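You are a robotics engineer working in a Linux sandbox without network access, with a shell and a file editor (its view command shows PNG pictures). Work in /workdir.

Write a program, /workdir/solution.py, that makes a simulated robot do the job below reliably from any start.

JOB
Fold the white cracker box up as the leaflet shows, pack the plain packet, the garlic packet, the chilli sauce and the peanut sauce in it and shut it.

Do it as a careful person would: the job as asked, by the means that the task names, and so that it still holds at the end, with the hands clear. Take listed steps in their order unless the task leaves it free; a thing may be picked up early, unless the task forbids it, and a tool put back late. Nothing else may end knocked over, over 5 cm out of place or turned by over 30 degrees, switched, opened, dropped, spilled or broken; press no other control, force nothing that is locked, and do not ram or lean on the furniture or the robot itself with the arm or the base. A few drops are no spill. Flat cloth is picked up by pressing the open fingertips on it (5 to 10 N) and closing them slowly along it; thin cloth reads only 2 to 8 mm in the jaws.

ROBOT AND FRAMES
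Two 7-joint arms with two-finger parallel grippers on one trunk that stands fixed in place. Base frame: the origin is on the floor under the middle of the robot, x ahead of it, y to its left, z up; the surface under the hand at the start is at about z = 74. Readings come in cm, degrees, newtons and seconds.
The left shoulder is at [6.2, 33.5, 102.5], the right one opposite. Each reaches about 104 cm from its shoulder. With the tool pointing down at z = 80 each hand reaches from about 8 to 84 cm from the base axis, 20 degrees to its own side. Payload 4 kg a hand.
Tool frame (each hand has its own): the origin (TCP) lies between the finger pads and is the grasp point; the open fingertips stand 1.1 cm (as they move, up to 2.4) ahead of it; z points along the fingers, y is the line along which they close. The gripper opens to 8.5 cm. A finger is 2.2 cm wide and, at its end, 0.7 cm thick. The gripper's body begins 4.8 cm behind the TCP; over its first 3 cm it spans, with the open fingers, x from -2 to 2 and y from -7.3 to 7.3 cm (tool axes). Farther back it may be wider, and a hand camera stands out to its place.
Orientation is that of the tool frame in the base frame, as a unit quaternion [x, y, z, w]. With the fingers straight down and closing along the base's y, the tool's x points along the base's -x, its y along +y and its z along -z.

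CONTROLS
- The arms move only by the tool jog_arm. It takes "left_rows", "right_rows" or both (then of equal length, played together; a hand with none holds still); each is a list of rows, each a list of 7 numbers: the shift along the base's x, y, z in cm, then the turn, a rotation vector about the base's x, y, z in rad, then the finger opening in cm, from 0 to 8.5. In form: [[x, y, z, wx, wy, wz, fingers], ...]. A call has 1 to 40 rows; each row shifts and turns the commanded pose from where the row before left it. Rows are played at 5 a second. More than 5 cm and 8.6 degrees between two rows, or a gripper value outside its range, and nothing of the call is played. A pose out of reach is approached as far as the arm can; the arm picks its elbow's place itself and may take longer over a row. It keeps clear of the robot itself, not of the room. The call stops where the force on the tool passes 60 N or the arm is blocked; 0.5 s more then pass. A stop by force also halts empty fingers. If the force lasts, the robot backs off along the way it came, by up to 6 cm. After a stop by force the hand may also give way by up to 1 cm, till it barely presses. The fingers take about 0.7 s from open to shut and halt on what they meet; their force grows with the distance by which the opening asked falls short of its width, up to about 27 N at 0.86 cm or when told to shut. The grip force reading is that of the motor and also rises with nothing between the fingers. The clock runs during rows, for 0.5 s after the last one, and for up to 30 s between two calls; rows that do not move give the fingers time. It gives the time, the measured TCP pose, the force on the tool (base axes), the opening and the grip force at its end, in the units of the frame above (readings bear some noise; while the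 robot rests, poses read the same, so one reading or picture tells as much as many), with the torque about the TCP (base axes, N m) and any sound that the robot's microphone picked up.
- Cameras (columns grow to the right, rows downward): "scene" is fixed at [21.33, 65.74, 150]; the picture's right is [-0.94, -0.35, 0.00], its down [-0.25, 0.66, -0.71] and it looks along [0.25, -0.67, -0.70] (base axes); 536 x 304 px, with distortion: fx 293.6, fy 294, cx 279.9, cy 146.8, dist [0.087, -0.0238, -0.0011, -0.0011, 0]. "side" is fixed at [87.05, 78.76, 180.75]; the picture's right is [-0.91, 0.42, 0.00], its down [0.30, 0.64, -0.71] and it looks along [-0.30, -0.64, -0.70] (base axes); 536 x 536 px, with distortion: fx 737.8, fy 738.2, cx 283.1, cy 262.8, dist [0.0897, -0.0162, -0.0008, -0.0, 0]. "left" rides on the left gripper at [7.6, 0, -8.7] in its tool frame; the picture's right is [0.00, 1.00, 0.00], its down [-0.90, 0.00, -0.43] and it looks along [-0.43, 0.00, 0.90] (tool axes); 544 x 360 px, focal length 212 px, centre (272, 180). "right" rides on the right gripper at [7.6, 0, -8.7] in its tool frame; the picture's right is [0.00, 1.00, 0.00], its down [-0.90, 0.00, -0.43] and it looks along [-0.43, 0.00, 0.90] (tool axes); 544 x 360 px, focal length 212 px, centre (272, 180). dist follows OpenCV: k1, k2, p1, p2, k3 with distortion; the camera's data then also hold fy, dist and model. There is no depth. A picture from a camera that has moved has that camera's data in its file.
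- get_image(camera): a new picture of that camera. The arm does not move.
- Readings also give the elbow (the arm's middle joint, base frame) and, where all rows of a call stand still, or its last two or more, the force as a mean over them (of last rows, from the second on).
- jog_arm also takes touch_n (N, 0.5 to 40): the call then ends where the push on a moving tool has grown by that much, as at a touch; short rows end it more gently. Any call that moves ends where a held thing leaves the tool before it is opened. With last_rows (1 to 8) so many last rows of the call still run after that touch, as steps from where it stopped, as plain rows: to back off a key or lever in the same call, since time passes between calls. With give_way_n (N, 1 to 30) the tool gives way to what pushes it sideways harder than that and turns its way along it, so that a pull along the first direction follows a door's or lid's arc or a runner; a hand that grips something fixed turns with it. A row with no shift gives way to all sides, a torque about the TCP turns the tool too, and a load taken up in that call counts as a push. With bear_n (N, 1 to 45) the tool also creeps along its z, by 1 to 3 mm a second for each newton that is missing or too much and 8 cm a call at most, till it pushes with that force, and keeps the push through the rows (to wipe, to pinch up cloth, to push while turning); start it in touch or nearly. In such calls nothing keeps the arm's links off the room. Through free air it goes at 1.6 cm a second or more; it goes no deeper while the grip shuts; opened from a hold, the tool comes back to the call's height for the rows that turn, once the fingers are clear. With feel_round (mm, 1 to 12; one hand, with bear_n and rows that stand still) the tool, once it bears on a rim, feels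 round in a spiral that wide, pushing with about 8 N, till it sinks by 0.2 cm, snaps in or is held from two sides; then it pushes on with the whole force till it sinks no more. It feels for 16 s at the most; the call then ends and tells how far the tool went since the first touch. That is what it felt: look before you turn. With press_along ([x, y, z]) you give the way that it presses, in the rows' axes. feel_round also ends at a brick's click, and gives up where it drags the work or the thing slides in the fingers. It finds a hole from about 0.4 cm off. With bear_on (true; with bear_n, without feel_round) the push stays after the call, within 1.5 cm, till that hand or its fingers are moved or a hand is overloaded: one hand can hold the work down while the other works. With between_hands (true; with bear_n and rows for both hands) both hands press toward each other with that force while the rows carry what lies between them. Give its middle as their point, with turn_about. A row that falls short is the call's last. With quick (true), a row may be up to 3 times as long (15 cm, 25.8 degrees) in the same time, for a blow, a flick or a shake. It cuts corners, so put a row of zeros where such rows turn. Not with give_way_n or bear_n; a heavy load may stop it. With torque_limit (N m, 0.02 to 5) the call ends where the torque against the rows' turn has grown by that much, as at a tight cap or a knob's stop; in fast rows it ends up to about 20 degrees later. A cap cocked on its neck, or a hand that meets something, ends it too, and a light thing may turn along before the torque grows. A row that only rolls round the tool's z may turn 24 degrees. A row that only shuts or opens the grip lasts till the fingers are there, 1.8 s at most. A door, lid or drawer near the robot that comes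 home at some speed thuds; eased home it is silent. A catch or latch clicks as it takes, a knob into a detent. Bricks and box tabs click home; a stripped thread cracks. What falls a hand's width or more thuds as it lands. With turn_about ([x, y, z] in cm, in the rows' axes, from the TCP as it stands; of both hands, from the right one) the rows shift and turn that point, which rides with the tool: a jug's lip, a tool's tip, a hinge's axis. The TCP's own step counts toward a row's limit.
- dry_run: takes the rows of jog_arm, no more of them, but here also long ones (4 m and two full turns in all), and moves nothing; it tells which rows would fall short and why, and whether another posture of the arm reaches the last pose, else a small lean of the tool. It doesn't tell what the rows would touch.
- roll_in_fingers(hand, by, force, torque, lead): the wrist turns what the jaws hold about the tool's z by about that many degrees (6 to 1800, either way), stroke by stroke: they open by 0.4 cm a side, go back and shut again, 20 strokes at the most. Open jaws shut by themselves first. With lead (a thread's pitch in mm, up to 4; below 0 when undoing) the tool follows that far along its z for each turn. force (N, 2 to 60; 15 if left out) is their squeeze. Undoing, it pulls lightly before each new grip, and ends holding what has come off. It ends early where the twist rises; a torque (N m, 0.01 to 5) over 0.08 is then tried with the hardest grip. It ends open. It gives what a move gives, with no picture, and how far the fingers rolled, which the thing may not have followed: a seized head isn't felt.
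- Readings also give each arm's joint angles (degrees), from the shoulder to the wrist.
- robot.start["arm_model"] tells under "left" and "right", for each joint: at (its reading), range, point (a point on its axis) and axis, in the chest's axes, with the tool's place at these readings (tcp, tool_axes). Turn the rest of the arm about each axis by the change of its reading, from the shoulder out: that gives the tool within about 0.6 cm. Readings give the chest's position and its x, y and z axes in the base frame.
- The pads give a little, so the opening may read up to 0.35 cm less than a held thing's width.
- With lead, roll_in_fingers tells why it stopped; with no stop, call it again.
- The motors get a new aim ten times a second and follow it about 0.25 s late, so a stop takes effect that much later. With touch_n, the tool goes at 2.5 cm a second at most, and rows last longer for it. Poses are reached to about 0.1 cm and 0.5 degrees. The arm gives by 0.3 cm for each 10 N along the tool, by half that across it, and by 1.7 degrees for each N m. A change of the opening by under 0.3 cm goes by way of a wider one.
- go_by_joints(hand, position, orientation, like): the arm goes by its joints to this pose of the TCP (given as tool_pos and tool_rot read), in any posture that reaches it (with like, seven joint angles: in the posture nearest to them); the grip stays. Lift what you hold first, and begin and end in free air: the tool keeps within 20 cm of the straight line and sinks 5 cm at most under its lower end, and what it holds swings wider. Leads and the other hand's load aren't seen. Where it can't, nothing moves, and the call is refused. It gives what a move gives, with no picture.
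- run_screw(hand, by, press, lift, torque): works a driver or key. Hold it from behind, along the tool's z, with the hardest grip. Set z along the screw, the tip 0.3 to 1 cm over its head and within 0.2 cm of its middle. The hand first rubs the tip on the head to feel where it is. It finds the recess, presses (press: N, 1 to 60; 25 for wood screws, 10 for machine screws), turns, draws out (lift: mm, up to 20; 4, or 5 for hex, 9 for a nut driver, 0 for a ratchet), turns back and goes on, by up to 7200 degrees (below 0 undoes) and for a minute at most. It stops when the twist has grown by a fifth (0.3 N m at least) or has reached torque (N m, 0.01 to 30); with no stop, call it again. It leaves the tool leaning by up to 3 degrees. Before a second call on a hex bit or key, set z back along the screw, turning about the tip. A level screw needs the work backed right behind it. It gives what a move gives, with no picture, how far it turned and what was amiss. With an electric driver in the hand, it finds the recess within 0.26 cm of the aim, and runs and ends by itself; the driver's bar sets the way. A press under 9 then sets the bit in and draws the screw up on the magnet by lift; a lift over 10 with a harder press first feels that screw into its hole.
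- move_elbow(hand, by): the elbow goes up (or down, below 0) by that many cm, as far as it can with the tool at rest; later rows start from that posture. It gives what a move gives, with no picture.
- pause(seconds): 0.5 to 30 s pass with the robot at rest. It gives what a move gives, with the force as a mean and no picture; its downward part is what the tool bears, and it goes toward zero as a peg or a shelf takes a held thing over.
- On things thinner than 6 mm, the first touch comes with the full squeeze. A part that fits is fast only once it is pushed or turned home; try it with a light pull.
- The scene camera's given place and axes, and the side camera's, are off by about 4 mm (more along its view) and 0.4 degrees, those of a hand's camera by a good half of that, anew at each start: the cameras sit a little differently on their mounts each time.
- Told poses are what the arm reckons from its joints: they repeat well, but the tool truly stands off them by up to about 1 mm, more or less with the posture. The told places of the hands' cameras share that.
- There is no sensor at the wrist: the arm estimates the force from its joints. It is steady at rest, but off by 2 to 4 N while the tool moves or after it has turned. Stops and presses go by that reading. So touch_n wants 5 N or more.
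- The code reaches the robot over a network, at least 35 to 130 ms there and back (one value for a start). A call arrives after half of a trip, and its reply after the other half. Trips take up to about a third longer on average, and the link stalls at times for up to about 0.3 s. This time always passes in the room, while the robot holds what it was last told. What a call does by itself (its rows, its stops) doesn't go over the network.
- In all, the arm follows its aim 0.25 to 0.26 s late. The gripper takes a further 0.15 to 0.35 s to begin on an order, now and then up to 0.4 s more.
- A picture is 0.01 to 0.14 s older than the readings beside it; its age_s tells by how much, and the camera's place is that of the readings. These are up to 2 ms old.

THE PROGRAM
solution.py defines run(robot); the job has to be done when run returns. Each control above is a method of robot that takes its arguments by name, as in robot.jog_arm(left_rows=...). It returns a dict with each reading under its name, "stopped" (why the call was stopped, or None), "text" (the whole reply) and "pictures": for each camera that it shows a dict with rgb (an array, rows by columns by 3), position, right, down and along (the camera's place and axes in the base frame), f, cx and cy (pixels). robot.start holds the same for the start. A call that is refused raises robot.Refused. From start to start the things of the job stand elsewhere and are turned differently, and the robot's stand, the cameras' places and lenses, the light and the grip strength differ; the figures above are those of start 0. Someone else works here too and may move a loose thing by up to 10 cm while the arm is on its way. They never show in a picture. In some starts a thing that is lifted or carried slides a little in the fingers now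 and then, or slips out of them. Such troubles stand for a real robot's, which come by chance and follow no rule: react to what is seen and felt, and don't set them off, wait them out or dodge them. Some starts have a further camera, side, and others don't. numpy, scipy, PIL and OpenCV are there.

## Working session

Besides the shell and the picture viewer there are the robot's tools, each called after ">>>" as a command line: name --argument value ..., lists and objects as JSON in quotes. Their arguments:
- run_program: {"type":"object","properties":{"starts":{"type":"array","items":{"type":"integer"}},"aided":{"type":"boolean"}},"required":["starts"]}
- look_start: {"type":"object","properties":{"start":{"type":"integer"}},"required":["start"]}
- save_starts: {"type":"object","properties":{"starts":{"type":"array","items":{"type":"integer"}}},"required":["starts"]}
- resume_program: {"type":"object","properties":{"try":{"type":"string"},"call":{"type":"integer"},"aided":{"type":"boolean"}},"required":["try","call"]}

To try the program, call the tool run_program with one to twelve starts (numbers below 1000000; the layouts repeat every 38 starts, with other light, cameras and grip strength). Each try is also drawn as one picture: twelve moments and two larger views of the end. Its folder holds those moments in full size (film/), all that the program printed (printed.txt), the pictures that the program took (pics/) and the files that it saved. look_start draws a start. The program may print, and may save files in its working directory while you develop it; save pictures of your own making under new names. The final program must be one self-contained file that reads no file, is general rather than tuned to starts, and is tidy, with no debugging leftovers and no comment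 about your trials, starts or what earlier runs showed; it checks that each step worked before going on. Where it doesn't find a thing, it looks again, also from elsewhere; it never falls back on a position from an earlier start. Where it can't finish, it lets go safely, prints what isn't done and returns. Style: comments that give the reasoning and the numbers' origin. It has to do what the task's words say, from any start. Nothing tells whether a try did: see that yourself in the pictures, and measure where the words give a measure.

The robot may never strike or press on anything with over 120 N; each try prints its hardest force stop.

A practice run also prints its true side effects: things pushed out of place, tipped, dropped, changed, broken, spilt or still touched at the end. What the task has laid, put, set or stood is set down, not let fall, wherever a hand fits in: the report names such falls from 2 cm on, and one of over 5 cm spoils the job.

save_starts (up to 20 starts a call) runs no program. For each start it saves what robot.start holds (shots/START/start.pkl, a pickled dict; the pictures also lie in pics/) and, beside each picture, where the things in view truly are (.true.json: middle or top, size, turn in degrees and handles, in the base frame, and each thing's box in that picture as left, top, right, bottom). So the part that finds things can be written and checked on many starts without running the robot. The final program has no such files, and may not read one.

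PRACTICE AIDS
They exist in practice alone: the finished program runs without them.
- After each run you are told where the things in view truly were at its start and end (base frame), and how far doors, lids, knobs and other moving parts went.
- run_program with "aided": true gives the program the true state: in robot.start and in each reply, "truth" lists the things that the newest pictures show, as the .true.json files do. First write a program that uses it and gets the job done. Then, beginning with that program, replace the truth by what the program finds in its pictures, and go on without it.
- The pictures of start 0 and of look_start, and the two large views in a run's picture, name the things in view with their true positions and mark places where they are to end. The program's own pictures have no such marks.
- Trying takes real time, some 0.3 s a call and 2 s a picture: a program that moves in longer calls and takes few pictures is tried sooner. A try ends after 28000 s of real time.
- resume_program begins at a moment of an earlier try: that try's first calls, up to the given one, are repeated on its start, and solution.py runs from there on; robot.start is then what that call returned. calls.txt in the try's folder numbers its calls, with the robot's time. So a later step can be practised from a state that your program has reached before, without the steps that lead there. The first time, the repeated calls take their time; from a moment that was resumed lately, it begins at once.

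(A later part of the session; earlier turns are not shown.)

>>> run_program --starts '[380,420,459,498,537,578,619,659,699,738,779,819]' --aided true

```text
start 380: the program ran to its end; ended at 744 s after 359 calls; force stops 0; side effects: none; picture: runs/077_start380/film.png
truly, at the start (base frame, cm): white cracker box middle [42.6, 1.0, 74.1], turned 7.0 degrees; plain packet middle [37.1, -39.3, 75.7], turned -35.0 degrees; white cracker box inside top [42.6, 1.1, 74.3], turned 7.0 degrees; garlic packet middle [51.3, -30.0, 75.7], turned 180.0 degrees; chilli sauce middle [38.8, -28.4, 75.7], turned 44.0 degrees; peanut sauce middle [59.7, -17.4, 75.7], turned 169.0 degrees; white cracker box left side middle [30.6, -0.6, 74.1], turned to -0.0 degrees (shut 90.0, open 0.0); white cracker box front wall middle [44.0, -9.5, 74.1], turned to -0.0 degrees (shut 90.0, open 0.0); white cracker box back wall middle [41.2, 11.5, 74.1], turned to -0.0 degrees (shut 90.0, open 0.0); white cracker box left back ear middle [29.3, 9.8, 74.1], turned to 0.0 degrees (shut 90.0, open 0.0); white cracker box left front ear middle [32.0, -11.2, 74.1], turned to -0.0 degrees (shut 90.0, open 0.0); white cracker box wall top middle [44.3, -12.2, 74.1], turned to -0.0 degrees (shut 90.0, open 0.0); white cracker box inner wall middle [44.7, -14.9, 74.1], turned to -0.0 degrees (shut 90.0, open 0.0); white cracker box right side middle [54.6, 2.5, 74.1], turned to 0.0 degrees (shut 90.0, open 0.0); white cracker box right back ear middle [53.2, 13.0, 74.1], turned to 0.0 degrees (shut 90.0, open 0.0); white cracker box right front ear middle [55.9, -8.1, 74.1], turned to -0.0 degrees (shut 90.0, open 0.0)
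truly, at the end (base frame, cm): white cracker box middle [42.2, -15.9, 74.1], turned 8.0 degrees; plain packet middle [38.9, -12.0, 76.0], turned 9.0 degrees; white cracker box inside top [42.2, -15.7, 74.3], turned 8.0 degrees; garlic packet middle [39.9, -18.9, 76.0], turned -172.0 degrees; chilli sauce middle [46.5, -11.3, 76.0], turned -21.0 degrees; peanut sauce middle [47.6, -17.7, 76.0], turned 162.0 degrees; white cracker box left lid wing middle [33.3, -16.8, 77.1], turned to 99.5 degrees (shut 90.0, open 0.0); white cracker box left side middle [32.6, -17.3, 76.6], turned to 90.3 degrees (shut 90.0, open 0.0); white cracker box left front ear middle [36.7, -24.6, 76.5], turned to 89.6 degrees (shut 90.0, open 0.0); white cracker box wall top middle [43.3, -23.7, 78.9], turned to 94.3 degrees (shut 90.0, open 0.0); white cracker box lid middle [42.1, -15.2, 78.9], turned to 93.0 degrees (shut 90.0, open 0.0); white cracker box lid flap middle [43.2, -22.8, 76.9], turned to 86.6 degrees (shut 90.0, open 0.0); white cracker box left back ear middle [34.2, -9.1, 76.5], turned to 89.4 degrees (shut 90.0, open 0.0); white cracker box inner wall middle [43.3, -23.3, 76.5], turned to 84.8 degrees (shut 90.0, open 0.0); white cracker box front wall middle [43.4, -24.0, 76.6], turned to 89.4 degrees (shut 90.0, open 0.0); white cracker box back wall middle [41.0, -7.7, 76.6], turned to 87.5 degrees (shut 90.0, open 0.0)
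truly, parts that move: white cracker box left side turns from 90 (shut) to 0 (open) degrees: -0 at the start, -0 to 161.3 on the way, 90.3 at the end; white cracker box front wall turns from 90 (shut) to 0 (open) degrees: -0 at the start, -0 to 90.8 on the way, 89.4 at the end; white cracker box back wall turns from 90 (shut) to 0 (open) degrees: -0 at the start, -0.2 to 90.5 on the way, 87.5 at the end; white cracker box left back ear turns from 90 (shut) to 0 (open) degrees: 0 at the start, -78.8 to 152.4 on the way, 89.4 at the end; white cracker box left front ear turns from 90 (shut) to 0 (open) degrees: -0 at the start, -78.9 to 144.7 on the way, 89.6 at the end; white cracker box wall top turns from 90 (shut) to 0 (open) degrees: -0 at the start, -0 to 98.4 on the way, 94.3 at the end; white cracker box inner wall turns from 90 (shut) to 0 (open) degrees: -0 at the start, -0 to 109.8 on the way, 84.8 at the end; white cracker box right side turns from 90 (shut) to 0 (open) degrees: 0 at the start, 0 to 161.2 on the way, 90.3 at the end

start 420: the program ran to its end; ended at 851 s after 384 calls; force stops 0; side effects: none; picture: runs/077_start420/film.png
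truly, at the start (base frame, cm): white cracker box middle [60.0, 6.4, 74.1], turned -5.0 degrees; plain packet middle [48.3, -40.2, 75.7], turned 86.0 degrees; white cracker box inside top [60.0, 6.5, 74.3], turned -5.0 degrees; garlic packet middle [56.8, -38.3, 75.7], turned 85.0 degrees; chilli sauce middle [79.4, -35.6, 75.7], turned -144.0 degrees; peanut sauce middle [58.5, -21.0, 75.7], turned -54.0 degrees; white cracker box left side middle [48.0, 7.5, 74.1], turned to 0.0 degrees (shut 90.0, open 0.0); white cracker box front wall middle [59.0, -4.2, 74.1], turned to -0.0 degrees (shut 90.0, open 0.0); white cracker box left back ear middle [49.0, 18.0, 74.1], turned to 0.0 degrees (shut 90.0, open 0.0); white cracker box left front ear middle [47.0, -3.2, 74.1], turned to -0.0 degrees (shut 90.0, open 0.0); white cracker box back wall middle [61.0, 16.9, 74.1], turned to -0.0 degrees (shut 90.0, open 0.0); white cracker box wall top middle [58.7, -6.9, 74.1], turned to -0.0 degrees (shut 90.0, open 0.0); white cracker box inner wall middle [58.5, -9.6, 74.1], turned to 0.0 degrees (shut 90.0, open 0.0); white cracker box right side middle [72.0, 5.2, 74.1], turned to 0.0 degrees (shut 90.0, open 0.0); white cracker box right back ear middle [72.9, 15.7, 74.1], turned to 0.0 degrees (shut 90.0, open 0.0); white cracker box right front ear middle [71.0, -5.5, 74.1], turned to -0.0 degrees (shut 90.0, open 0.0)
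truly, at the end (base frame, cm): white cracker box middle [50.5, -7.5, 74.1], turned 0.0 degrees; plain packet middle [47.4, -3.3, 76.0], turned 2.0 degrees; white cracker box inside top [50.5, -7.3, 74.3], turned 0.0 degrees; garlic packet middle [47.4, -10.1, 76.0], turned 0.0 degrees; chilli sauce middle [55.6, -3.6, 76.0], turned -141.0 degrees; peanut sauce middle [55.7, -10.1, 76.0], turned -24.0 degrees; white cracker box left lid wing middle [41.5, -7.0, 77.1], turned to 96.9 degrees (shut 90.0, open 0.0); white cracker box left side middle [40.8, -7.4, 76.6], turned to 90.5 degrees (shut 90.0, open 0.0); white cracker box left front ear middle [43.7, -15.3, 76.5], turned to 89.6 degrees (shut 90.0, open 0.0); white cracker box wall top middle [50.4, -15.3, 78.9], turned to 92.1 degrees (shut 90.0, open 0.0); white cracker box lid middle [50.5, -6.8, 78.9], turned to 92.7 degrees (shut 90.0, open 0.0); white cracker box lid flap middle [50.4, -14.5, 77.0], turned to 87.0 degrees (shut 90.0, open 0.0); white cracker box left back ear middle [43.6, 0.4, 76.5], turned to 89.7 degrees (shut 90.0, open 0.0); white cracker box inner wall middle [50.4, -15.0, 76.6], turned to 87.0 degrees (shut 90.0, open 0.0); white cracker box front wall middle [50.4, -15.7, 76.6], turned to 89.4 degrees (shut 90.0, open 0.0); white cracker box back wall middle [50.5, 0.8, 76.6], turned to 87.4 degrees (shut 90.0, open 0.0)
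truly, parts that move: white cracker box left side turns from 90 (shut) to 0 (open) degrees: 0 at the start, 0 to 161.2 on the way, 90.5 at the end; white cracker box front wall turns from 90 (shut) to 0 (open) degrees: -0 at the start, -0 to 90.9 on the way, 89.4 at the end; white cracker box left back ear turns from 90 (shut) to 0 (open) degrees: 0 at the start, -78.9 to 156.7 on the way, 89.7 at the end; white cracker box left front ear turns from 90 (shut) to 0 (open) degrees: -0 at the start, -78.8 to 145 on the way, 89.6 at the end; white cracker box back wall turns from 90 (shut) to 0 (open) degrees: -0 at the start, -0.4 to 90.5 on the way, 87.4 at the end; white cracker box wall top turns from 90 (shut) to 0 (open) degrees: -0 at the start, -0 to 98.1 on the way, 92.1 at the end; white cracker box inner wall turns from 90 (shut) to 0 (open) degrees: 0 at the start, 0 to 108.7 on the way, 87 at the end; white cracker box right side turns from 90 (shut) to 0 (open) degrees: 0 at the start, 0 to 161.3 on the way, 90.5 at the end

start 459: the program ran to its end; ended at 786 s after 380 calls; force stops 0; side effects: none; picture: runs/077_start459/film.png
truly, at the start (base frame, cm): white cracker box middle [60.6, 1.9, 74.1], turned -4.0 degrees; plain packet middle [50.4, -22.1, 75.7], turned 61.0 degrees; white cracker box inside top [60.6, 2.1, 74.3], turned -4.0 degrees; garlic packet middle [60.7, -43.3, 75.7], turned -169.0 degrees; chilli sauce middle [68.8, -35.0, 75.7], turned 34.0 degrees; peanut sauce middle [49.9, -38.1, 75.7], turned -108.0 degrees; white cracker box left side middle [48.5, 2.7, 74.1], turned to 0.0 degrees (shut 90.0, open 0.0); white cracker box left back ear middle [49.2, 13.2, 74.1], turned to 0.0 degrees (shut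 90.0, open 0.0); white cracker box left front ear middle [47.9, -8.1, 74.1], turned to -0.0 degrees (shut 90.0, open 0.0); white cracker box left lid wing middle [50.9, 23.5, 74.1], turned to 0.0 degrees (shut 90.0, open 0.0); white cracker box front wall middle [59.9, -8.7, 74.1], turned to -0.0 degrees (shut 90.0, open 0.0); white cracker box back wall middle [61.2, 12.4, 74.1], turned to -0.0 degrees (shut 90.0, open 0.0); white cracker box wall top middle [59.7, -11.4, 74.1], turned to -0.0 degrees (shut 90.0, open 0.0); white cracker box inner wall middle [59.6, -14.1, 74.1], turned to 0.0 degrees (shut 90.0, open 0.0); white cracker box lid middle [61.9, 22.5, 74.1], turned to 0.0 degrees (shut 90.0, open 0.0); slotted post middle [48.5, 39.2, 82.0], turned -90.0 degrees
truly, at the end (base frame, cm): white cracker box middle [52.2, -1.1, 74.1], turned 12.0 degrees; plain packet middle [48.7, 2.6, 76.0], turned 13.0 degrees; white cracker box inside top [52.1, -0.9, 74.3], turned 12.0 degrees; garlic packet middle [50.1, -3.8, 76.0], turned -168.0 degrees; peanut sauce middle [57.6, -2.6, 76.0], turned -156.0 degrees; white cracker box left lid wing middle [43.4, -2.6, 77.1], turned to 99.2 degrees (shut 90.0, open 0.0); white cracker box left side middle [42.7, -3.2, 76.6], turned to 90.2 degrees (shut 90.0, open 0.0); white cracker box left front ear middle [47.3, -10.2, 76.5], turned to 89.6 degrees (shut 90.0, open 0.0); white cracker box wall top middle [53.8, -8.8, 78.9], turned to 92.6 degrees (shut 90.0, open 0.0); white cracker box lid middle [52.0, -0.4, 78.9], turned to 92.9 degrees (shut 90.0, open 0.0); white cracker box lid flap middle [53.7, -7.9, 76.9], turned to 86.8 degrees (shut 90.0, open 0.0); white cracker box left back ear middle [43.7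, 5.1, 76.5], turned to 89.4 degrees (shut 90.0, open 0.0); white cracker box inner wall middle [53.8, -8.4, 76.6], turned to 86.5 degrees (shut 90.0, open 0.0); white cracker box front wall middle [53.9, -9.1, 76.6], turned to 89.4 degrees (shut 90.0, open 0.0); white cracker box back wall middle [50.4, 7.0, 76.6], turned to 87.4 degrees (shut 90.0, open 0.0); white cracker box right front ear middle [60.4, -7.3, 76.5], turned to 89.6 degrees (shut 90.0, open 0.0)
truly, parts that move: white cracker box left side turns from 90 (shut) to 0 (open) degrees: 0 at the start, 0 to 161.2 on the way, 90.2 at the end; white cracker box left back ear turns from 90 (shut) to 0 (open) degrees: 0 at the start, -78.9 to 153 on the way, 89.4 at the end; white cracker box left front ear turns from 90 (shut) to 0 (open) degrees: -0 at the start, -78.9 to 142.9 on the way, 89.6 at the end; white cracker box left lid wing turns from 90 (shut) to 0 (open) degrees: 0 at the start, -0.2 to 172 on the way, 99.2 at the end; white cracker box front wall turns from 90 (shut) to 0 (open) degrees: -0 at the start, -0 to 90.9 on the way, 89.4 at the end; white cracker box back wall turns from 90 (shut) to 0 (open) degrees: -0 at the start, -0.2 to 90.5 on the way, 87.4 at the end; white cracker box wall top turns from 90 (shut) to 0 (open) degrees: -0 at the start, -0 to 98.2 on the way, 92.6 at the end; white cracker box inner wall turns from 90 (shut) to 0 (open) degrees: 0 at the start, 0 to 108.8 on the way, 86.5 at the end

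start 498: the program ran to its end; ended at 769 s after 360 calls; force stops 0; side effects: none; picture: runs/077_start498/film.png
truly, at the start (base frame, cm): white cracker box middle [49.1, -3.8, 74.1], turned 10.0 degrees; plain packet middle [36.9, -46.8, 75.7], turned -80.0 degrees; white cracker box inside top [49.1, -3.7, 74.3], turned 10.0 degrees; garlic packet middle [40.2, -33.3, 75.7], turned 155.0 degrees; chilli sauce middle [48.5, -43.6, 75.7], turned 94.0 degrees; peanut sauce middle [63.6, -44.4, 75.7], turned -20.0 degrees; white cracker box front wall middle [50.9, -14.3, 74.1], turned to -0.0 degrees (shut 90.0, open 0.0); white cracker box right side middle [61.0, -1.8, 74.1], turned to 0.0 degrees (shut 90.0, open 0.0); white cracker box wall top middle [51.4, -17.0, 74.1], turned to -0.0 degrees (shut 90.0, open 0.0); white cracker box right front ear middle [62.8, -12.4, 74.1], turned to -0.0 degrees (shut 90.0, open 0.0); white cracker box inner wall middle [51.9, -19.6, 74.1], turned to 0.0 degrees (shut 90.0, open 0.0); leaflet middle [77.5, -16.5, 87.3], turned -93.0 degrees; white cracker box left front ear middle [39.1, -16.5, 74.1], turned to -0.0 degrees (shut 90.0, open 0.0); white cracker box back wall middle [47.3, 6.6, 74.1], turned to -0.0 degrees (shut 90.0, open 0.0); white cracker box left side middle [37.2, -5.9, 74.1], turned to 0.0 degrees (shut 90.0, open 0.0); white cracker box right back ear middle [59.2, 8.6, 74.1], turned to 0.0 degrees (shut 90.0, open 0.0)
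truly, at the end (base frame, cm): white cracker box middle [43.5, -14.8, 74.1], turned -1.0 degrees; plain packet middle [41.0, -10.7, 76.0], turned 179.0 degrees; white cracker box inside top [43.5, -14.7, 74.3], turned -1.0 degrees; peanut sauce middle [48.4, -17.4, 76.0], turned -21.0 degrees; white cracker box left lid wing middle [34.6, -14.3, 77.1], turned to 99.8 degrees (shut 90.0, open 0.0); white cracker box left side middle [33.8, -14.6, 76.6], turned to 90.2 degrees (shut 90.0, open 0.0); white cracker box left front ear middle [36.6, -22.5, 76.5], turned to 89.6 degrees (shut 90.0, open 0.0); white cracker box wall top middle [43.3, -22.7, 78.9], turned to 94.0 degrees (shut 90.0, open 0.0); white cracker box lid middle [43.5, -14.1, 79.0], turned to 92.4 degrees (shut 90.0, open 0.0); white cracker box lid flap middle [43.3, -21.8, 77.0], turned to 87.2 degrees (shut 90.0, open 0.0); white cracker box left back ear middle [36.7, -6.8, 76.5], turned to 89.4 degrees (shut 90.0, open 0.0); white cracker box inner wall middle [43.3, -22.3, 76.5], turned to 85.1 degrees (shut 90.0, open 0.0); white cracker box front wall middle [43.3, -23.0, 76.6], turned to 89.4 degrees (shut 90.0, open 0.0); white cracker box back wall middle [43.6, -6.6, 76.6], turned to 87.4 degrees (shut 90.0, open 0.0); white cracker box right back ear middle [50.5, -7.1, 76.5], turned to 89.4 degrees (shut 90.0, open 0.0); white cracker box right front ear middle [50.0, -22.8, 76.5], turned to 89.6 degrees (shut 90.0, open 0.0)
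truly, parts that move: white cracker box front wall turns from 90 (shut) to 0 (open) degrees: -0 at the start, -0 to 90.8 on the way, 89.4 at the end; white cracker box right side turns from 90 (shut) to 0 (open) degrees: 0 at the start, 0 to 161.2 on the way, 90.2 at the end; white cracker box wall top turns from 90 (shut) to 0 (open) degrees: -0 at the start, -0 to 98.3 on the way, 94 at the end; white cracker box right front ear turns from 90 (shut) to 0 (open) degrees: -0 at the start, -78.9 to 142.7 on the way, 89.6 at the end; white cracker box inner wall turns from 90 (shut) to 0 (open) degrees: 0 at the start, 0 to 108.5 on the way, 85.1 at the end; white cracker box left front ear turns from 90 (shut) to 0 (open) degrees: -0 at the start, -78.9 to 143.4 on the way, 89.6 at the end; white cracker box back wall turns from 90 (shut) to 0 (open) degrees: -0 at the start, -0.2 to 90.5 on the way, 87.4 at the end; white cracker box left side turns from 90 (shut) to 0 (open) degrees: 0 at the start, 0 to 161.2 on the way, 90.2 at the end

start 537: the program ran to its end; ended at 970 s after 451 calls; force stops 0; side effects: none; picture: runs/077_start537/film.png
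truly, at the start (base frame, cm): white cracker box middle [48.6, -0.3, 74.1], turned -6.0 degrees; plain packet middle [35.4, -33.3, 75.7], turned 63.0 degrees; white cracker box inside top [48.6, -0.2, 74.3], turned -6.0 degrees; garlic packet middle [62.0, -24.1, 75.7], turned -120.0 degrees; chilli sauce middle [56.5, -37.6, 75.7], turned -179.0 degrees; peanut sauce middle [45.4, -38.3, 75.7], turned -91.0 degrees; white cracker box left side middle [36.6, 0.9, 74.1], turned to 0.0 degrees (shut 90.0, open 0.0); white cracker box left back ear middle [37.6, 11.3, 74.1], turned to 0.0 degrees (shut 90.0, open 0.0); white cracker box left front ear middle [35.5, -9.8, 74.1], turned to -0.0 degrees (shut 90.0, open 0.0); white cracker box inner wall middle [47.0, -16.3, 74.1], turned to 0.0 degrees (shut 90.0, open 0.0); white cracker box back wall middle [49.6, 10.2, 74.1], turned to -0.0 degrees (shut 90.0, open 0.0); white cracker box front wall middle [47.5, -10.9, 74.1], turned to -0.0 degrees (shut 90.0, open 0.0); white cracker box wall top middle [47.2, -13.6, 74.1], turned to -0.0 degrees (shut 90.0, open 0.0); white cracker box left lid wing middle [39.6, 21.6, 74.1], turned to 0.0 degrees (shut 90.0, open 0.0); white cracker box lid middle [50.6, 20.2, 74.1], turned to 0.0 degrees (shut 90.0, open 0.0); white cracker box right side middle [60.6, -1.5, 74.1], turned to 0.0 degrees (shut 90.0, open 0.0)
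truly, at the end (base frame, cm): white cracker box middle [41.4, -12.5, 74.1], turned -12.0 degrees; plain packet middle [39.4, -8.1, 76.0], turned -12.0 degrees; white cracker box inside top [41.4, -12.3, 74.3], turned -12.0 degrees; garlic packet middle [38.2, -14.7, 76.0], turned 169.0 degrees; chilli sauce middle [47.3, -10.0, 76.0], turned -148.0 degrees; peanut sauce middle [46.0, -16.4, 76.0], turned -43.0 degrees; white cracker box left side middle [31.9, -10.5, 76.6], turned to 90.1 degrees (shut 90.0, open 0.0); white cracker box left lid wing middle [32.7, -10.2, 76.8], turned to 98.3 degrees (shut 90.0, open 0.0); white cracker box left front ear middle [33.2, -18.8, 76.5], turned to 89.6 degrees (shut 90.0, open 0.0); white cracker box wall top middle [39.8, -20.2, 78.9], turned to 92.9 degrees (shut 90.0, open 0.0); white cracker box lid middle [41.5, -11.8, 78.6], turned to 94.8 degrees (shut 90.0, open 0.0); white cracker box inner wall middle [39.9, -19.8, 76.6], turned to 86.2 degrees (shut 90.0, open 0.0); white cracker box left back ear middle [36.2, -3.4, 76.5], turned to 89.5 degrees (shut 90.0, open 0.0); white cracker box lid flap middle [39.9, -19.4, 76.3], turned to 84.9 degrees (shut 90.0, open 0.0); white cracker box front wall middle [39.7, -20.5, 76.6], turned to 89.4 degrees (shut 90.0, open 0.0); white cracker box back wall middle [43.1, -4.4, 76.6], turned to 87.6 degrees (shut 90.0, open 0.0)
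truly, parts that move: white cracker box left side turns from 90 (shut) to 0 (open) degrees: 0 at the start, 0 to 161.1 on the way, 90.1 at the end; white cracker box left back ear turns from 90 (shut) to 0 (open) degrees: 0 at the start, -78.9 to 156.6 on the way, 89.5 at the end; white cracker box left front ear turns from 90 (shut) to 0 (open) degrees: -0 at the start, -78.9 to 144.9 on the way, 89.6 at the end; white cracker box inner wall turns from 90 (shut) to 0 (open) degrees: 0 at the start, 0 to 108.3 on the way, 86.2 at the end; white cracker box back wall turns from 90 (shut) to 0 (open) degrees: -0 at the start, -0.2 to 90.5 on the way, 87.6 at the end; white cracker box front wall turns from 90 (shut) to 0 (open) degrees: -0 at the start, -0 to 90.7 on the way, 89.4 at the end; white cracker box wall top turns from 90 (shut) to 0 (open) degrees: -0 at the start, -0 to 98.1 on the way, 92.9 at the end; white cracker box left lid wing turns from 90 (shut) to 0 (open) degrees: 0 at the start, 0 to 172 on the way, 98.3 at the end

start 578: the program ran to its end; ended at 778 s after 372 calls; force stops 1, the hardest at 60 N; side effects: none; picture: runs/077_start578/film.png
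truly, at the start (base frame, cm): white cracker box middle [48.7, 4.9, 74.1], turned 19.0 degrees; plain packet middle [38.8, -25.1, 75.7], turned 59.0 degrees; white cracker box inside top [48.6, 5.1, 74.3], turned 19.0 degrees; garlic packet middle [50.2, -33.0, 75.7], turned -99.0 degrees; chilli sauce middle [70.3, -39.2, 75.7], turned -45.0 degrees; peanut sauce middle [61.5, -32.4, 75.7], turned -170.0 degrees; white cracker box right side middle [60.1, 8.8, 74.1], turned to 0.0 degrees (shut 90.0, open 0.0); white cracker box back wall middle [45.3, 14.9, 74.1], turned to -0.0 degrees (shut 90.0, open 0.0); white cracker box right back ear middle [56.7, 18.8, 74.1], turned to 0.0 degrees (shut 90.0, open 0.0); white cracker box front wall middle [52.1, -5.1, 74.1], turned to -0.0 degrees (shut 90.0, open 0.0); white cracker box right front ear middle [63.5, -1.4, 74.1], turned to -0.0 degrees (shut 90.0, open 0.0); white cracker box wall top middle [52.9, -7.7, 74.1], turned to -0.0 degrees (shut 90.0, open 0.0); leaflet middle [81.9, 4.8, 87.3], turned -99.0 degrees; white cracker box inner wall middle [53.8, -10.2, 74.1], turned to 0.0 degrees (shut 90.0, open 0.0); white cracker box left side middle [37.2, 1.0, 74.1], turned to 0.0 degrees (shut 90.0, open 0.0); white cracker box left back ear middle [33.9, 11.0, 74.1], turned to 0.0 degrees (shut 90.0, open 0.0)
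truly, at the end (base frame, cm): white cracker box middle [43.3, -9.5, 74.1], turned 5.0 degrees; plain packet middle [40.2, -5.9, 76.0], turned 5.0 degrees; white cracker box inside top [43.3, -9.3, 74.3], turned 5.0 degrees; garlic packet middle [40.9, -12.6, 76.0], turned -175.0 degrees; chilli sauce middle [48.1, -5.4, 76.0], turned -41.0 degrees; peanut sauce middle [48.6, -12.1, 76.0], turned -166.0 degrees; white cracker box left lid wing middle [34.4, -9.8, 77.2], turned to 98.8 degrees (shut 90.0, open 0.0); white cracker box left side middle [33.7, -10.3, 76.6], turned to 90.2 degrees (shut 90.0, open 0.0); white cracker box left front ear middle [37.3, -17.8, 76.5], turned to 89.6 degrees (shut 90.0, open 0.0); white cracker box wall top middle [43.9, -17.3, 78.9], turned to 92.3 degrees (shut 90.0, open 0.0); white cracker box lid middle [43.2, -8.8, 79.0], turned to 92.0 degrees (shut 90.0, open 0.0); white cracker box lid flap middle [43.9, -16.5, 77.2], turned to 87.5 degrees (shut 90.0, open 0.0); white cracker box inner wall middle [43.9, -16.9, 76.6], turned to 86.9 degrees (shut 90.0, open 0.0); white cracker box left back ear middle [35.7, -2.2, 76.5], turned to 89.4 degrees (shut 90.0, open 0.0); white cracker box front wall middle [44.0, -17.6, 76.6], turned to 89.4 degrees (shut 90.0, open 0.0); white cracker box back wall middle [42.6, -1.2, 76.6], turned to 87.4 degrees (shut 90.0, open 0.0)
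truly, parts that move: white cracker box right side turns from 90 (shut) to 0 (open) degrees: 0 at the start, 0 to 161.4 on the way, 90.2 at the end; white cracker box back wall turns from 90 (shut) to 0 (open) degrees: -0 at the start, -0.3 to 90.5 on the way, 87.4 at the end; white cracker box right back ear turns from 90 (shut) to 0 (open) degrees: 0 at the start, -78.9 to 154.2 on the way, 89.3 at the end; white cracker box front wall turns from 90 (shut) to 0 (open) degrees: -0 at the start, -0 to 90.8 on the way, 89.4 at the end; white cracker box right front ear turns from 90 (shut) to 0 (open) degrees: -0 at the start, -78.9 to 142.3 on the way, 89.6 at the end; white cracker box wall top turns from 90 (shut) to 0 (open) degrees: -0 at the start, -0 to 97.7 on the way, 92.3 at the end; white cracker box inner wall turns from 90 (shut) to 0 (open) degrees: 0 at the start, 0 to 108.1 on the way, 86.9 at the end; white cracker box left side turns from 90 (shut) to 0 (open) degrees: 0 at the start, 0 to 161.2 on the way, 90.2 at the end

start 619: the program ran to its end; ended at 768 s after 358 calls; force stops 0; side effects: none; picture: runs/077_start619/film.png
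truly, at the start (base frame, cm): white cracker box middle [50.3, -0.6, 74.1], turned -14.0 degrees; plain packet middle [38.7, -26.5, 75.7], turned 77.0 degrees; white cracker box inside top [50.4, -0.4, 74.3], turned -14.0 degrees; garlic packet middle [43.8, -42.5, 75.7], turned -146.0 degrees; chilli sauce middle [72.1, -16.9, 75.7], turned -23.0 degrees; peanut sauce middle [56.9, -32.4, 75.7], turned -45.0 degrees; white cracker box back wall middle [52.9, 9.7, 74.1], turned to -0.0 degrees (shut 90.0, open 0.0); white cracker box lid middle [55.3, 19.4, 74.1], turned to 0.0 degrees (shut 90.0, open 0.0); white cracker box right back ear middle [64.6, 6.7, 74.1], turned to 0.0 degrees (shut 90.0, open 0.0); white cracker box left back ear middle [41.2, 12.5, 74.1], turned to 0.0 degrees (shut 90.0, open 0.0); white cracker box right lid wing middle [66.1, 17.1, 74.1], turned to 0.0 degrees (shut 90.0, open 0.0); white cracker box left lid wing middle [44.7, 22.4, 74.1], turned to 0.0 degrees (shut 90.0, open 0.0); white cracker box right side middle [62.1, -3.5, 74.1], turned to 0.0 degrees (shut 90.0, open 0.0); white cracker box left side middle [38.6, 2.3, 74.1], turned to 0.0 degrees (shut 90.0, open 0.0); white cracker box lid flap middle [57.6, 28.8, 74.1], turned to 0.0 degrees (shut 90.0, open 0.0); white cracker box front wall middle [47.8, -10.8, 74.1], turned to -0.0 degrees (shut 90.0, open 0.0)
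truly, at the end (base frame, cm): white cracker box middle [43.8, -2.4, 74.1], turned -12.0 degrees; plain packet middle [41.8, 2.4, 76.0], turned -10.0 degrees; white cracker box inside top [43.8, -2.3, 74.3], turned -12.0 degrees; garlic packet middle [40.7, -4.3, 76.0], turned 167.0 degrees; chilli sauce middle [50.0, 0.0, 76.0], turned -21.0 degrees; peanut sauce middle [48.0, -6.1, 76.0], turned -42.0 degrees; white cracker box left lid wing middle [35.1, -0.2, 77.3], turned to 98.6 degrees (shut 90.0, open 0.0); white cracker box left side middle [34.3, -0.4, 76.6], turned to 90.0 degrees (shut 90.0, open 0.0); white cracker box left front ear middle [35.6, -8.7, 76.6], turned to 89.6 degrees (shut 90.0, open 0.0); white cracker box wall top middle [42.2, -10.1, 78.9], turned to 92.2 degrees (shut 90.0, open 0.0); white cracker box lid middle [43.9, -1.7, 79.1], turned to 91.6 degrees (shut 90.0, open 0.0); white cracker box lid flap middle [42.3, -9.3, 77.3], turned to 87.9 degrees (shut 90.0, open 0.0); white cracker box left back ear middle [38.6, 6.7, 76.5], turned to 89.4 degrees (shut 90.0, open 0.0); white cracker box inner wall middle [42.2, -9.7, 76.6], turned to 87.0 degrees (shut 90.0, open 0.0); white cracker box front wall middle [42.1, -10.4, 76.6], turned to 89.4 degrees (shut 90.0, open 0.0); white cracker box back wall middle [45.5, 5.7, 76.6], turned to 87.3 degrees (shut 90.0, open 0.0)
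truly, parts that move: white cracker box back wall turns from 90 (shut) to 0 (open) degrees: -0 at the start, -0.2 to 90.5 on the way, 87.3 at the end; white cracker box lid turns from 90 (shut) to 0 (open) degrees: 0 at the start, -4.5 to 92.1 on the way, 91.6 at the end; white cracker box right back ear turns from 90 (shut) to 0 (open) degrees: 0 at the start, -78.9 to 152.8 on the way, 88.3 at the end; white cracker box left back ear turns from 90 (shut) to 0 (open) degrees: 0 at the start, -78.9 to 156.3 on the way, 89.4 at the end; white cracker box right lid wing turns from 90 (shut) to 0 (open) degrees: 0 at the start, 0 to 172 on the way, 100.7 at the end; white cracker box left lid wing turns from 90 (shut) to 0 (open) degrees: 0 at the start, 0 to 172 on the way, 98.6 at the end; white cracker box right side turns from 90 (shut) to 0 (open) degrees: 0 at the start, 0 to 161.4 on the way, 90 at the end; white cracker box left side turns from 90 (shut) to 0 (open) degrees: 0 at the start, 0 to 161.4 on the way, 90 at the end

start 659: the program ran to its end; ended at 765 s after 370 calls; force stops 1, the hardest at 60 N; side effects: none; picture: runs/077_start659/film.png
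truly, at the start (base frame, cm): white cracker box middle [52.7, -6.6, 74.1], turned -8.0 degrees; plain packet middle [51.8, -43.7, 75.7], turned 66.0 degrees; white cracker box inside top [52.8, -6.4, 74.3], turned -8.0 degrees; garlic packet middle [54.7, -30.4, 75.7], turned 11.0 degrees; chilli sauce middle [65.7, -44.9, 75.7], turned -35.0 degrees; peanut sauce middle [40.3, -28.1, 75.7], turned 135.0 degrees; white cracker box left side middle [40.8, -4.9, 74.1], turned to 0.0 degrees (shut 90.0, open 0.0); white cracker box left back ear middle [42.3, 5.5, 74.1], turned to 0.0 degrees (shut 90.0, open 0.0); white cracker box left front ear middle [39.3, -15.5, 74.1], turned to -0.0 degrees (shut 90.0, open 0.0); white cracker box back wall middle [54.2, 3.9, 74.1], turned to -0.0 degrees (shut 90.0, open 0.0); white cracker box left lid wing middle [44.7, 15.7, 74.1], turned to 0.0 degrees (shut 90.0, open 0.0); white cracker box front wall middle [51.3, -17.0, 74.1], turned to -0.0 degrees (shut 90.0, open 0.0); white cracker box lid middle [55.6, 13.9, 74.1], turned to 0.0 degrees (shut 90.0, open 0.0); white cracker box wall top middle [50.9, -19.7, 74.1], turned to -0.0 degrees (shut 90.0, open 0.0); white cracker box inner wall middle [50.5, -22.4, 74.1], turned to 0.0 degrees (shut 90.0, open 0.0); white cracker box right side middle [64.7, -8.2, 74.1], turned to 0.0 degrees (shut 90.0, open 0.0)
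truly, at the end (base frame, cm): white cracker box middle [47.2, -12.8, 74.1], turned 6.0 degrees; plain packet middle [44.3, -9.0, 76.0], turned 5.0 degrees; white cracker box inside top [47.2, -12.6, 74.3], turned 6.0 degrees; garlic packet middle [44.9, -15.9, 76.0], turned 5.0 degrees; chilli sauce middle [52.1, -8.7, 76.0], turned -105.0 degrees; peanut sauce middle [52.6, -15.2, 76.0], turned 140.0 degrees; white cracker box left lid wing middle [38.3, -13.2, 77.1], turned to 96.8 degrees (shut 90.0, open 0.0); white cracker box left side middle [37.6, -13.7, 76.6], turned to 90.0 degrees (shut 90.0, open 0.0); white cracker box left front ear middle [41.3, -21.2, 76.6], turned to 89.6 degrees (shut 90.0, open 0.0); white cracker box wall top middle [48.0, -20.6, 78.9], turned to 91.7 degrees (shut 90.0, open 0.0); white cracker box lid middle [47.2, -12.1, 78.9], turned to 92.9 degrees (shut 90.0, open 0.0); white cracker box lid flap middle [47.9, -19.7, 76.9], turned to 86.7 degrees (shut 90.0, open 0.0); white cracker box inner wall middle [48.0, -20.2, 76.6], turned to 87.5 degrees (shut 90.0, open 0.0); white cracker box left back ear middle [39.6, -5.6, 76.5], turned to 89.4 degrees (shut 90.0, open 0.0); white cracker box front wall middle [48.0, -20.9, 76.6], turned to 89.4 degrees (shut 90.0, open 0.0); white cracker box back wall middle [46.5, -4.5, 76.6], turned to 87.4 degrees (shut 90.0, open 0.0)
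truly, parts that move: white cracker box left side turns from 90 (shut) to 0 (open) degrees: 0 at the start, 0 to 161.3 on the way, 90 at the end; white cracker box left back ear turns from 90 (shut) to 0 (open) degrees: 0 at the start, -78.9 to 153 on the way, 89.4 at the end; white cracker box left front ear turns from 90 (shut) to 0 (open) degrees: -0 at the start, -78.9 to 141.3 on the way, 89.6 at the end; white cracker box back wall turns from 90 (shut) to 0 (open) degrees: -0 at the start, -0.2 to 90.5 on the way, 87.4 at the end; white cracker box left lid wing turns from 90 (shut) to 0 (open) degrees: 0 at the start, 0 to 172 on the way, 96.8 at the end; white cracker box front wall turns from 90 (shut) to 0 (open) degrees: -0 at the start, -0 to 91.1 on the way, 89.4 at the end; white cracker box lid turns from 90 (shut) to 0 (open) degrees: 0 at the start, -3.2 to 92.9 on the way, 92.9 at the end; white cracker box wall top turns from 90 (shut) to 0 (open) degrees: -0 at the start, -0 to 97.8 on the way, 91.7 at the end

start 699: the program ran to its end; ended at 756 s after 363 calls; force stops 0; side effects: none; picture: runs/077_start699/film.png
truly, at the start (base frame, cm): white cracker box middle [54.2, -13.3, 74.1], turned 24.0 degrees; plain packet middle [41.0, -33.0, 75.7], turned 46.0 degrees; white cracker box inside top [54.1, -13.1, 74.3], turned 24.0 degrees; garlic packet middle [53.9, -42.9, 75.7], turned -3.0 degrees; chilli sauce middle [73.6, -40.0, 75.7], turned 89.0 degrees; peanut sauce middle [64.4, -37.8, 75.7], turned 134.0 degrees; white cracker box left lid wing middle [35.5, 1.3, 74.1], turned to 0.0 degrees (shut 90.0, open 0.0); white cracker box left back ear middle [38.9, -8.6, 74.1], turned to 0.0 degrees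 (shut 90.0, open 0.0); white cracker box lid middle [45.7, 5.5, 74.1], turned to -0.0 degrees (shut 90.0, open 0.0); white cracker box back wall middle [49.9, -3.6, 74.1], turned to -0.0 degrees (shut 90.0, open 0.0); white cracker box lid flap middle [41.8, 14.3, 74.1], turned to 0.0 degrees (shut 90.0, open 0.0); white cracker box left front ear middle [47.7, -28.0, 74.1], turned to -0.0 degrees (shut 90.0, open 0.0); white cracker box left side middle [43.2, -18.2, 74.1], turned to 0.0 degrees (shut 90.0, open 0.0); white cracker box right lid wing middle [55.6, 10.4, 74.1], turned to 0.0 degrees (shut 90.0, open 0.0); white cracker box right back ear middle [60.9, 1.3, 74.1], turned to 0.0 degrees (shut 90.0, open 0.0); white cracker box inner wall middle [60.8, -27.8, 74.1], turned to -0.0 degrees (shut 90.0, open 0.0)
truly, at the end (base frame, cm): white cracker box middle [49.8, -9.1, 74.1], turned -12.0 degrees; plain packet middle [48.2, -4.3, 76.0], turned -12.0 degrees; white cracker box inside top [49.9, -9.0, 74.3], turned -12.0 degrees; garlic packet middle [46.8, -10.6, 76.0], turned -11.0 degrees; chilli sauce middle [55.6, -6.5, 76.0], turned 92.0 degrees; peanut sauce middle [54.4, -12.9, 76.0], turned 138.0 degrees; white cracker box left lid wing middle [41.2, -7.0, 77.1], turned to 99.1 degrees (shut 90.0, open 0.0); white cracker box left side middle [40.4, -7.2, 76.6], turned to 90.5 degrees (shut 90.0, open 0.0); white cracker box left front ear middle [41.7, -15.5, 76.5], turned to 89.6 degrees (shut 90.0, open 0.0); white cracker box wall top middle [48.3, -16.8, 78.9], turned to 93.9 degrees (shut 90.0, open 0.0); white cracker box lid middle [50.0, -8.5, 78.9], turned to 93.0 degrees (shut 90.0, open 0.0); white cracker box lid flap middle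 [48.4, -16.0, 76.8], turned to 86.6 degrees (shut 90.0, open 0.0); white cracker box left back ear middle [44.6, -0.1, 76.5], turned to 89.4 degrees (shut 90.0, open 0.0); white cracker box inner wall middle [48.3, -16.5, 76.5], turned to 85.2 degrees (shut 90.0, open 0.0); white cracker box front wall middle [48.2, -17.2, 76.6], turned to 89.4 degrees (shut 90.0, open 0.0); white cracker box back wall middle [51.5, -1.0, 76.6], turned to 87.5 degrees (shut 90.0, open 0.0)
truly, parts that move: white cracker box left lid wing turns from 90 (shut) to 0 (open) degrees: 0 at the start, 0 to 172 on the way, 99.1 at the end; white cracker box left back ear turns from 90 (shut) to 0 (open) degrees: 0 at the start, -78.9 to 153.8 on the way, 89.4 at the end; white cracker box lid turns from 90 (shut) to 0 (open) degrees: -0 at the start, -9.2 to 93 on the way, 93 at the end; white cracker box back wall turns from 90 (shut) to 0 (open) degrees: -0 at the start, -0.2 to 90.5 on the way, 87.5 at the end; white cracker box lid flap turns from 90 (shut) to 0 (open) degrees: 0 at the start, -0.1 to 140.8 on the way, 86.6 at the end; white cracker box left front ear turns from 90 (shut) to 0 (open) degrees: -0 at the start, -78.9 to 144.3 on the way, 89.6 at the end; white cracker box left side turns from 90 (shut) to 0 (open) degrees: 0 at the start, 0 to 161.3 on the way, 90.5 at the end; white cracker box right lid wing turns from 90 (shut) to 0 (open) degrees: 0 at the start, 0 to 172 on the way, 100.5 at the end

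start 738: the program ran to its end; ended at 777 s after 368 calls; force stops 0; side effects: none; picture: runs/077_start738/film.png
truly, at the start (base frame, cm): white cracker box middle [60.7, -2.4, 74.1], turned 8.0 degrees; plain packet middle [54.1, -40.6, 75.7], turned -23.0 degrees; white cracker box inside top [60.7, -2.3, 74.3], turned 8.0 degrees; garlic packet middle [67.3, -41.9, 75.7], turned 44.0 degrees; chilli sauce middle [61.5, -28.1, 75.7], turned -65.0 degrees; peanut sauce middle [78.3, -27.8, 75.7], turned 39.0 degrees; white cracker box left back ear middle [47.3, 6.4, 74.1], turned to 0.0 degrees (shut 90.0, open 0.0); white cracker box left side middle [48.8, -4.1, 74.1], turned to 0.0 degrees (shut 90.0, open 0.0); white cracker box left lid wing middle [46.9, 16.8, 74.1], turned to 0.0 degrees (shut 90.0, open 0.0); white cracker box back wall middle [59.3, 8.0, 74.1], turned to -0.0 degrees (shut 90.0, open 0.0); white cracker box left front ear middle [50.2, -14.7, 74.1], turned to -0.0 degrees (shut 90.0, open 0.0); white cracker box lid middle [57.9, 18.0, 74.1], turned to 0.0 degrees (shut 90.0, open 0.0); white cracker box front wall middle [62.1, -12.9, 74.1], turned to -0.0 degrees (shut 90.0, open 0.0); white cracker box wall top middle [62.5, -15.6, 74.1], turned to -0.0 degrees (shut 90.0, open 0.0); white cracker box right back ear middle [71.2, 9.6, 74.1], turned to 0.0 degrees (shut 90.0, open 0.0); white cracker box inner wall middle [62.9, -18.3, 74.1], turned to 0.0 degrees (shut 90.0, open 0.0)
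truly, at the end (base frame, cm): white cracker box middle [54.1, -8.0, 74.1], turned 5.0 degrees; plain packet middle [50.6, -4.1, 76.0], turned 8.0 degrees; white cracker box inside top [54.1, -7.9, 74.3], turned 5.0 degrees; garlic packet middle [51.5, -10.8, 76.0], turned 5.0 degrees; chilli sauce middle [58.8, -3.6, 76.0], turned -60.0 degrees; peanut sauce middle [59.5, -10.1, 76.0], turned 45.0 degrees; white cracker box left lid wing middle [45.2, -8.4, 77.1], turned to 98.3 degrees (shut 90.0, open 0.0); white cracker box left side middle [44.5, -8.9, 76.6], turned to 90.3 degrees (shut 90.0, open 0.0); white cracker box left front ear middle [48.1, -16.5, 76.5], turned to 89.6 degrees (shut 90.0, open 0.0); white cracker box wall top middle [54.8, -15.9, 78.9], turned to 92.1 degrees (shut 90.0, open 0.0); white cracker box lid middle [54.0, -7.3, 78.9], turned to 93.0 degrees (shut 90.0, open 0.0); white cracker box lid flap middle [54.7, -15.0, 76.9], turned to 86.7 degrees (shut 90.0, open 0.0); white cracker box left back ear middle [46.5, -0.9, 76.5], turned to 89.5 degrees (shut 90.0, open 0.0); white cracker box inner wall middle [54.8, -15.5, 76.6], turned to 87.0 degrees (shut 90.0, open 0.0); white cracker box front wall middle [54.8, -16.2, 76.6], turned to 89.4 degrees (shut 90.0, open 0.0); white cracker box back wall middle [53.4, 0.2, 76.6], turned to 87.4 degrees (shut 90.0, open 0.0)
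truly, parts that move: white cracker box left back ear turns from 90 (shut) to 0 (open) degrees: 0 at the start, -78.9 to 155.9 on the way, 89.5 at the end; white cracker box left side turns from 90 (shut) to 0 (open) degrees: 0 at the start, 0 to 161.4 on the way, 90.3 at the end; white cracker box left lid wing turns from 90 (shut) to 0 (open) degrees: 0 at the start, -0.8 to 172 on the way, 98.3 at the end; white cracker box back wall turns from 90 (shut) to 0 (open) degrees: -0 at the start, -0.2 to 90.5 on the way, 87.4 at the end; white cracker box left front ear turns from 90 (shut) to 0 (open) degrees: -0 at the start, -78.9 to 144.7 on the way, 89.6 at the end; white cracker box lid turns from 90 (shut) to 0 (open) degrees: 0 at the start, -2.9 to 93 on the way, 93 at the end; white cracker box front wall turns from 90 (shut) to 0 (open) degrees: -0 at the start, -0 to 90.8 on the way, 89.4 at the end; white cracker box wall top turns from 90 (shut) to 0 (open) degrees: -0 at the start, -0 to 98.3 on the way, 92.1 at the end

start 779: the program ran to its end; ended at 783 s after 372 calls; force stops 0; side effects: none; picture: runs/077_start779/film.png
truly, at the start (base frame, cm): white cracker box middle [53.1, -5.3, 74.1], turned -15.0 degrees; plain packet middle [48.7, -33.5, 75.7], turned 12.0 degrees; white cracker box inside top [53.1, -5.2, 74.3], turned -15.0 degrees; garlic packet middle [79.1, -31.6, 75.7], turned 60.0 degrees; chilli sauce middle [60.3, -39.1, 75.7], turned 170.0 degrees; peanut sauce middle [77.5, -20.0, 75.7], turned -74.0 degrees; white cracker box left back ear middle [44.1, 7.9, 74.1], turned to 0.0 degrees (shut 90.0, open 0.0); white cracker box left side middle [41.4, -2.2, 74.1], turned to -0.0 degrees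 (shut 90.0, open 0.0); white cracker box inner wall middle [49.0, -20.8, 74.1], turned to 0.0 degrees (shut 90.0, open 0.0); white cracker box left lid wing middle [47.8, 17.7, 74.1], turned to 0.0 degrees (shut 90.0, open 0.0); white cracker box left front ear middle [38.7, -12.6, 74.1], turned to -0.0 degrees (shut 90.0, open 0.0); white cracker box back wall middle [55.8, 4.9, 74.1], turned to -0.0 degrees (shut 90.0, open 0.0); white cracker box wall top middle [49.7, -18.2, 74.1], turned to -0.0 degrees (shut 90.0, open 0.0); white cracker box front wall middle [50.4, -15.5, 74.1], turned to -0.0 degrees (shut 90.0, open 0.0); white cracker box right front ear middle [62.0, -18.8, 74.1], turned to -0.0 degrees (shut 90.0, open 0.0); white cracker box lid middle [58.4, 14.6, 74.1], turned to 0.0 degrees (shut 90.0, open 0.0)
truly, at the end (base frame, cm): white cracker box middle [50.1, -6.4, 74.1], turned 1.0 degrees; plain packet middle [47.2, -1.9, 76.0], turned 0.0 degrees; white cracker box inside top [50.1, -6.2, 74.3], turned 1.0 degrees; garlic packet middle [47.1, -8.8, 76.0], turned 0.0 degrees; chilli sauce middle [55.1, -2.4, 76.0], turned 171.0 degrees; peanut sauce middle [55.4, -8.9, 76.0], turned -73.0 degrees; white cracker box left lid wing middle [41.1, -6.0, 77.1], turned to 98.6 degrees (shut 90.0, open 0.0); white cracker box left side middle [40.4, -6.5, 76.6], turned to 90.2 degrees (shut 90.0, open 0.0); white cracker box left front ear middle [43.4, -14.3, 76.5], turned to 89.6 degrees (shut 90.0, open 0.0); white cracker box wall top middle [50.2, -14.2, 78.9], turned to 92.6 degrees (shut 90.0, open 0.0); white cracker box lid middle [50.1, -5.6, 78.9], turned to 92.9 degrees (shut 90.0, open 0.0); white cracker box lid flap middle [50.1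, -13.4, 76.9], turned to 86.8 degrees (shut 90.0, open 0.0); white cracker box left back ear middle [43.0, 1.4, 76.5], turned to 89.5 degrees (shut 90.0, open 0.0); white cracker box inner wall middle [50.1, -13.8, 76.6], turned to 86.5 degrees (shut 90.0, open 0.0); white cracker box front wall middle [50.2, -14.5, 76.6], turned to 89.4 degrees (shut 90.0, open 0.0); white cracker box back wall middle [50.0, 1.9, 76.6], turned to 87.4 degrees (shut 90.0, open 0.0)
truly, parts that move: white cracker box left back ear turns from 90 (shut) to 0 (open) degrees: 0 at the start, -78.9 to 157.3 on the way, 89.5 at the end; white cracker box left side turns from 90 (shut) to 0 (open) degrees: -0 at the start, -0 to 161.2 on the way, 90.2 at the end; white cracker box inner wall turns from 90 (shut) to 0 (open) degrees: 0 at the start, 0 to 108.4 on the way, 86.5 at the end; white cracker box left lid wing turns from 90 (shut) to 0 (open) degrees: 0 at the start, 0 to 172 on the way, 98.6 at the end; white cracker box left front ear turns from 90 (shut) to 0 (open) degrees: -0 at the start, -78.9 to 145.1 on the way, 89.6 at the end; white cracker box back wall turns from 90 (shut) to 0 (open) degrees: -0 at the start, -0.4 to 90.5 on the way, 87.4 at the end; white cracker box wall top turns from 90 (shut) to 0 (open) degrees: -0 at the start, -0 to 98.3 on the way, 92.6 at the end; white cracker box front wall turns from 90 (shut) to 0 (open) degrees: -0 at the start, -0 to 90.9 on the way, 89.4 at the end

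start 819: the program ran to its end; ended at 754 s after 355 calls; force stops 0; side effects: none; picture: runs/077_start819/film.png
truly, at the start (base frame, cm): white cracker box middle [45.3, 3.4, 74.1], turned 27.0 degrees; plain packet middle [39.4, -21.4, 75.7], turned 100.0 degrees; white cracker box inside top [45.2, 3.5, 74.3], turned 27.0 degrees; garlic packet middle [53.8, -23.9, 75.7], turned -128.0 degrees; chilli sauce middle [55.1, -36.2, 75.7], turned -131.0 degrees; peanut sauce middle [37.9, -40.2, 75.7], turned 64.0 degrees; white cracker box left side middle [34.5, -2.1, 74.1], turned to 0.0 degrees (shut 90.0, open 0.0); white cracker box left back ear middle [29.7, 7.2, 74.1], turned to 0.0 degrees (shut 90.0, open 0.0); white cracker box left front ear middle [39.4, -11.7, 74.1], turned to -0.0 degrees (shut 90.0, open 0.0); white cracker box back wall middle [40.4, 12.8, 74.1], turned to -0.0 degrees (shut 90.0, open 0.0); white cracker box front wall middle [50.1, -6.1, 74.1], turned to -0.0 degrees (shut 90.0, open 0.0); white cracker box wall top middle [51.3, -8.5, 74.1], turned to -0.0 degrees (shut 90.0, open 0.0); white cracker box inner wall middle [52.6, -10.9, 74.1], turned to -0.0 degrees (shut 90.0, open 0.0); white cracker box right side middle [56.0, 8.9, 74.1], turned to 0.0 degrees (shut 90.0, open 0.0); white cracker box left lid wing middle [25.9, 17.0, 74.1], turned to 0.0 degrees (shut 90.0, open 0.0); white cracker box lid middle [35.8, 21.7, 74.1], turned to -0.0 degrees (shut 90.0, open 0.0)
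truly, at the end (base frame, cm): white cracker box middle [46.7, -4.9, 74.1], turned -15.0 degrees; plain packet middle [45.2, -0.2, 76.0], turned 165.0 degrees; white cracker box inside top [46.7, -4.7, 74.3], turned -15.0 degrees; garlic packet middle [43.3, -6.7, 76.0], turned 165.0 degrees; chilli sauce middle [52.6, -2.6, 76.0], turned -131.0 degrees; peanut sauce middle [50.8, -8.9, 76.0], turned -12.0 degrees; white cracker box left lid wing middle [38.2, -2.1, 77.0], turned to 98.6 degrees (shut 90.0, open 0.0); white cracker box left side middle [37.4, -2.3, 76.6], turned to 90.5 degrees (shut 90.0, open 0.0); white cracker box left front ear middle [38.2, -10.6, 76.5], turned to 89.6 degrees (shut 90.0, open 0.0); white cracker box wall top middle [44.6, -12.4, 78.9], turned to 92.2 degrees (shut 90.0, open 0.0); white cracker box lid middle [46.9, -4.2, 78.8], turned to 93.4 degrees (shut 90.0, open 0.0); white cracker box lid flap middle [44.8, -11.6, 76.7], turned to 86.3 degrees (shut 90.0, open 0.0); white cracker box left back ear middle [42.1, 4.5, 76.5], turned to 89.4 degrees (shut 90.0, open 0.0); white cracker box inner wall middle [44.7, -12.1, 76.6], turned to 86.9 degrees (shut 90.0, open 0.0); white cracker box front wall middle [44.5, -12.8, 76.6], turned to 89.4 degrees (shut 90.0, open 0.0); white cracker box back wall middle [48.9, 3.1, 76.6], turned to 87.5 degrees (shut 90.0, open 0.0)
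truly, parts that move: white cracker box left side turns from 90 (shut) to 0 (open) degrees: 0 at the start, 0 to 161.3 on the way, 90.5 at the end; white cracker box left back ear turns from 90 (shut) to 0 (open) degrees: 0 at the start, -78.8 to 152.8 on the way, 89.4 at the end; white cracker box left front ear turns from 90 (shut) to 0 (open) degrees: -0 at the start, -78.9 to 142 on the way, 89.6 at the end; white cracker box back wall turns from 90 (shut) to 0 (open) degrees: -0 at the start, -0.3 to 90.5 on the way, 87.5 at the end; white cracker box front wall turns from 90 (shut) to 0 (open) degrees: -0 at the start, -0 to 91.2 on the way, 89.4 at the end; white cracker box wall top turns from 90 (shut) to 0 (open) degrees: -0 at the start, -0 to 98.3 on the way, 92.2 at the end; white cracker box inner wall turns from 90 (shut) to 0 (open) degrees: -0 at the start, -0 to 108.3 on the way, 86.9 at the end; white cracker box right side turns from 90 (shut) to 0 (open) degrees: 0 at the start, 0 to 161.3 on the way, 90.5 at the end
```

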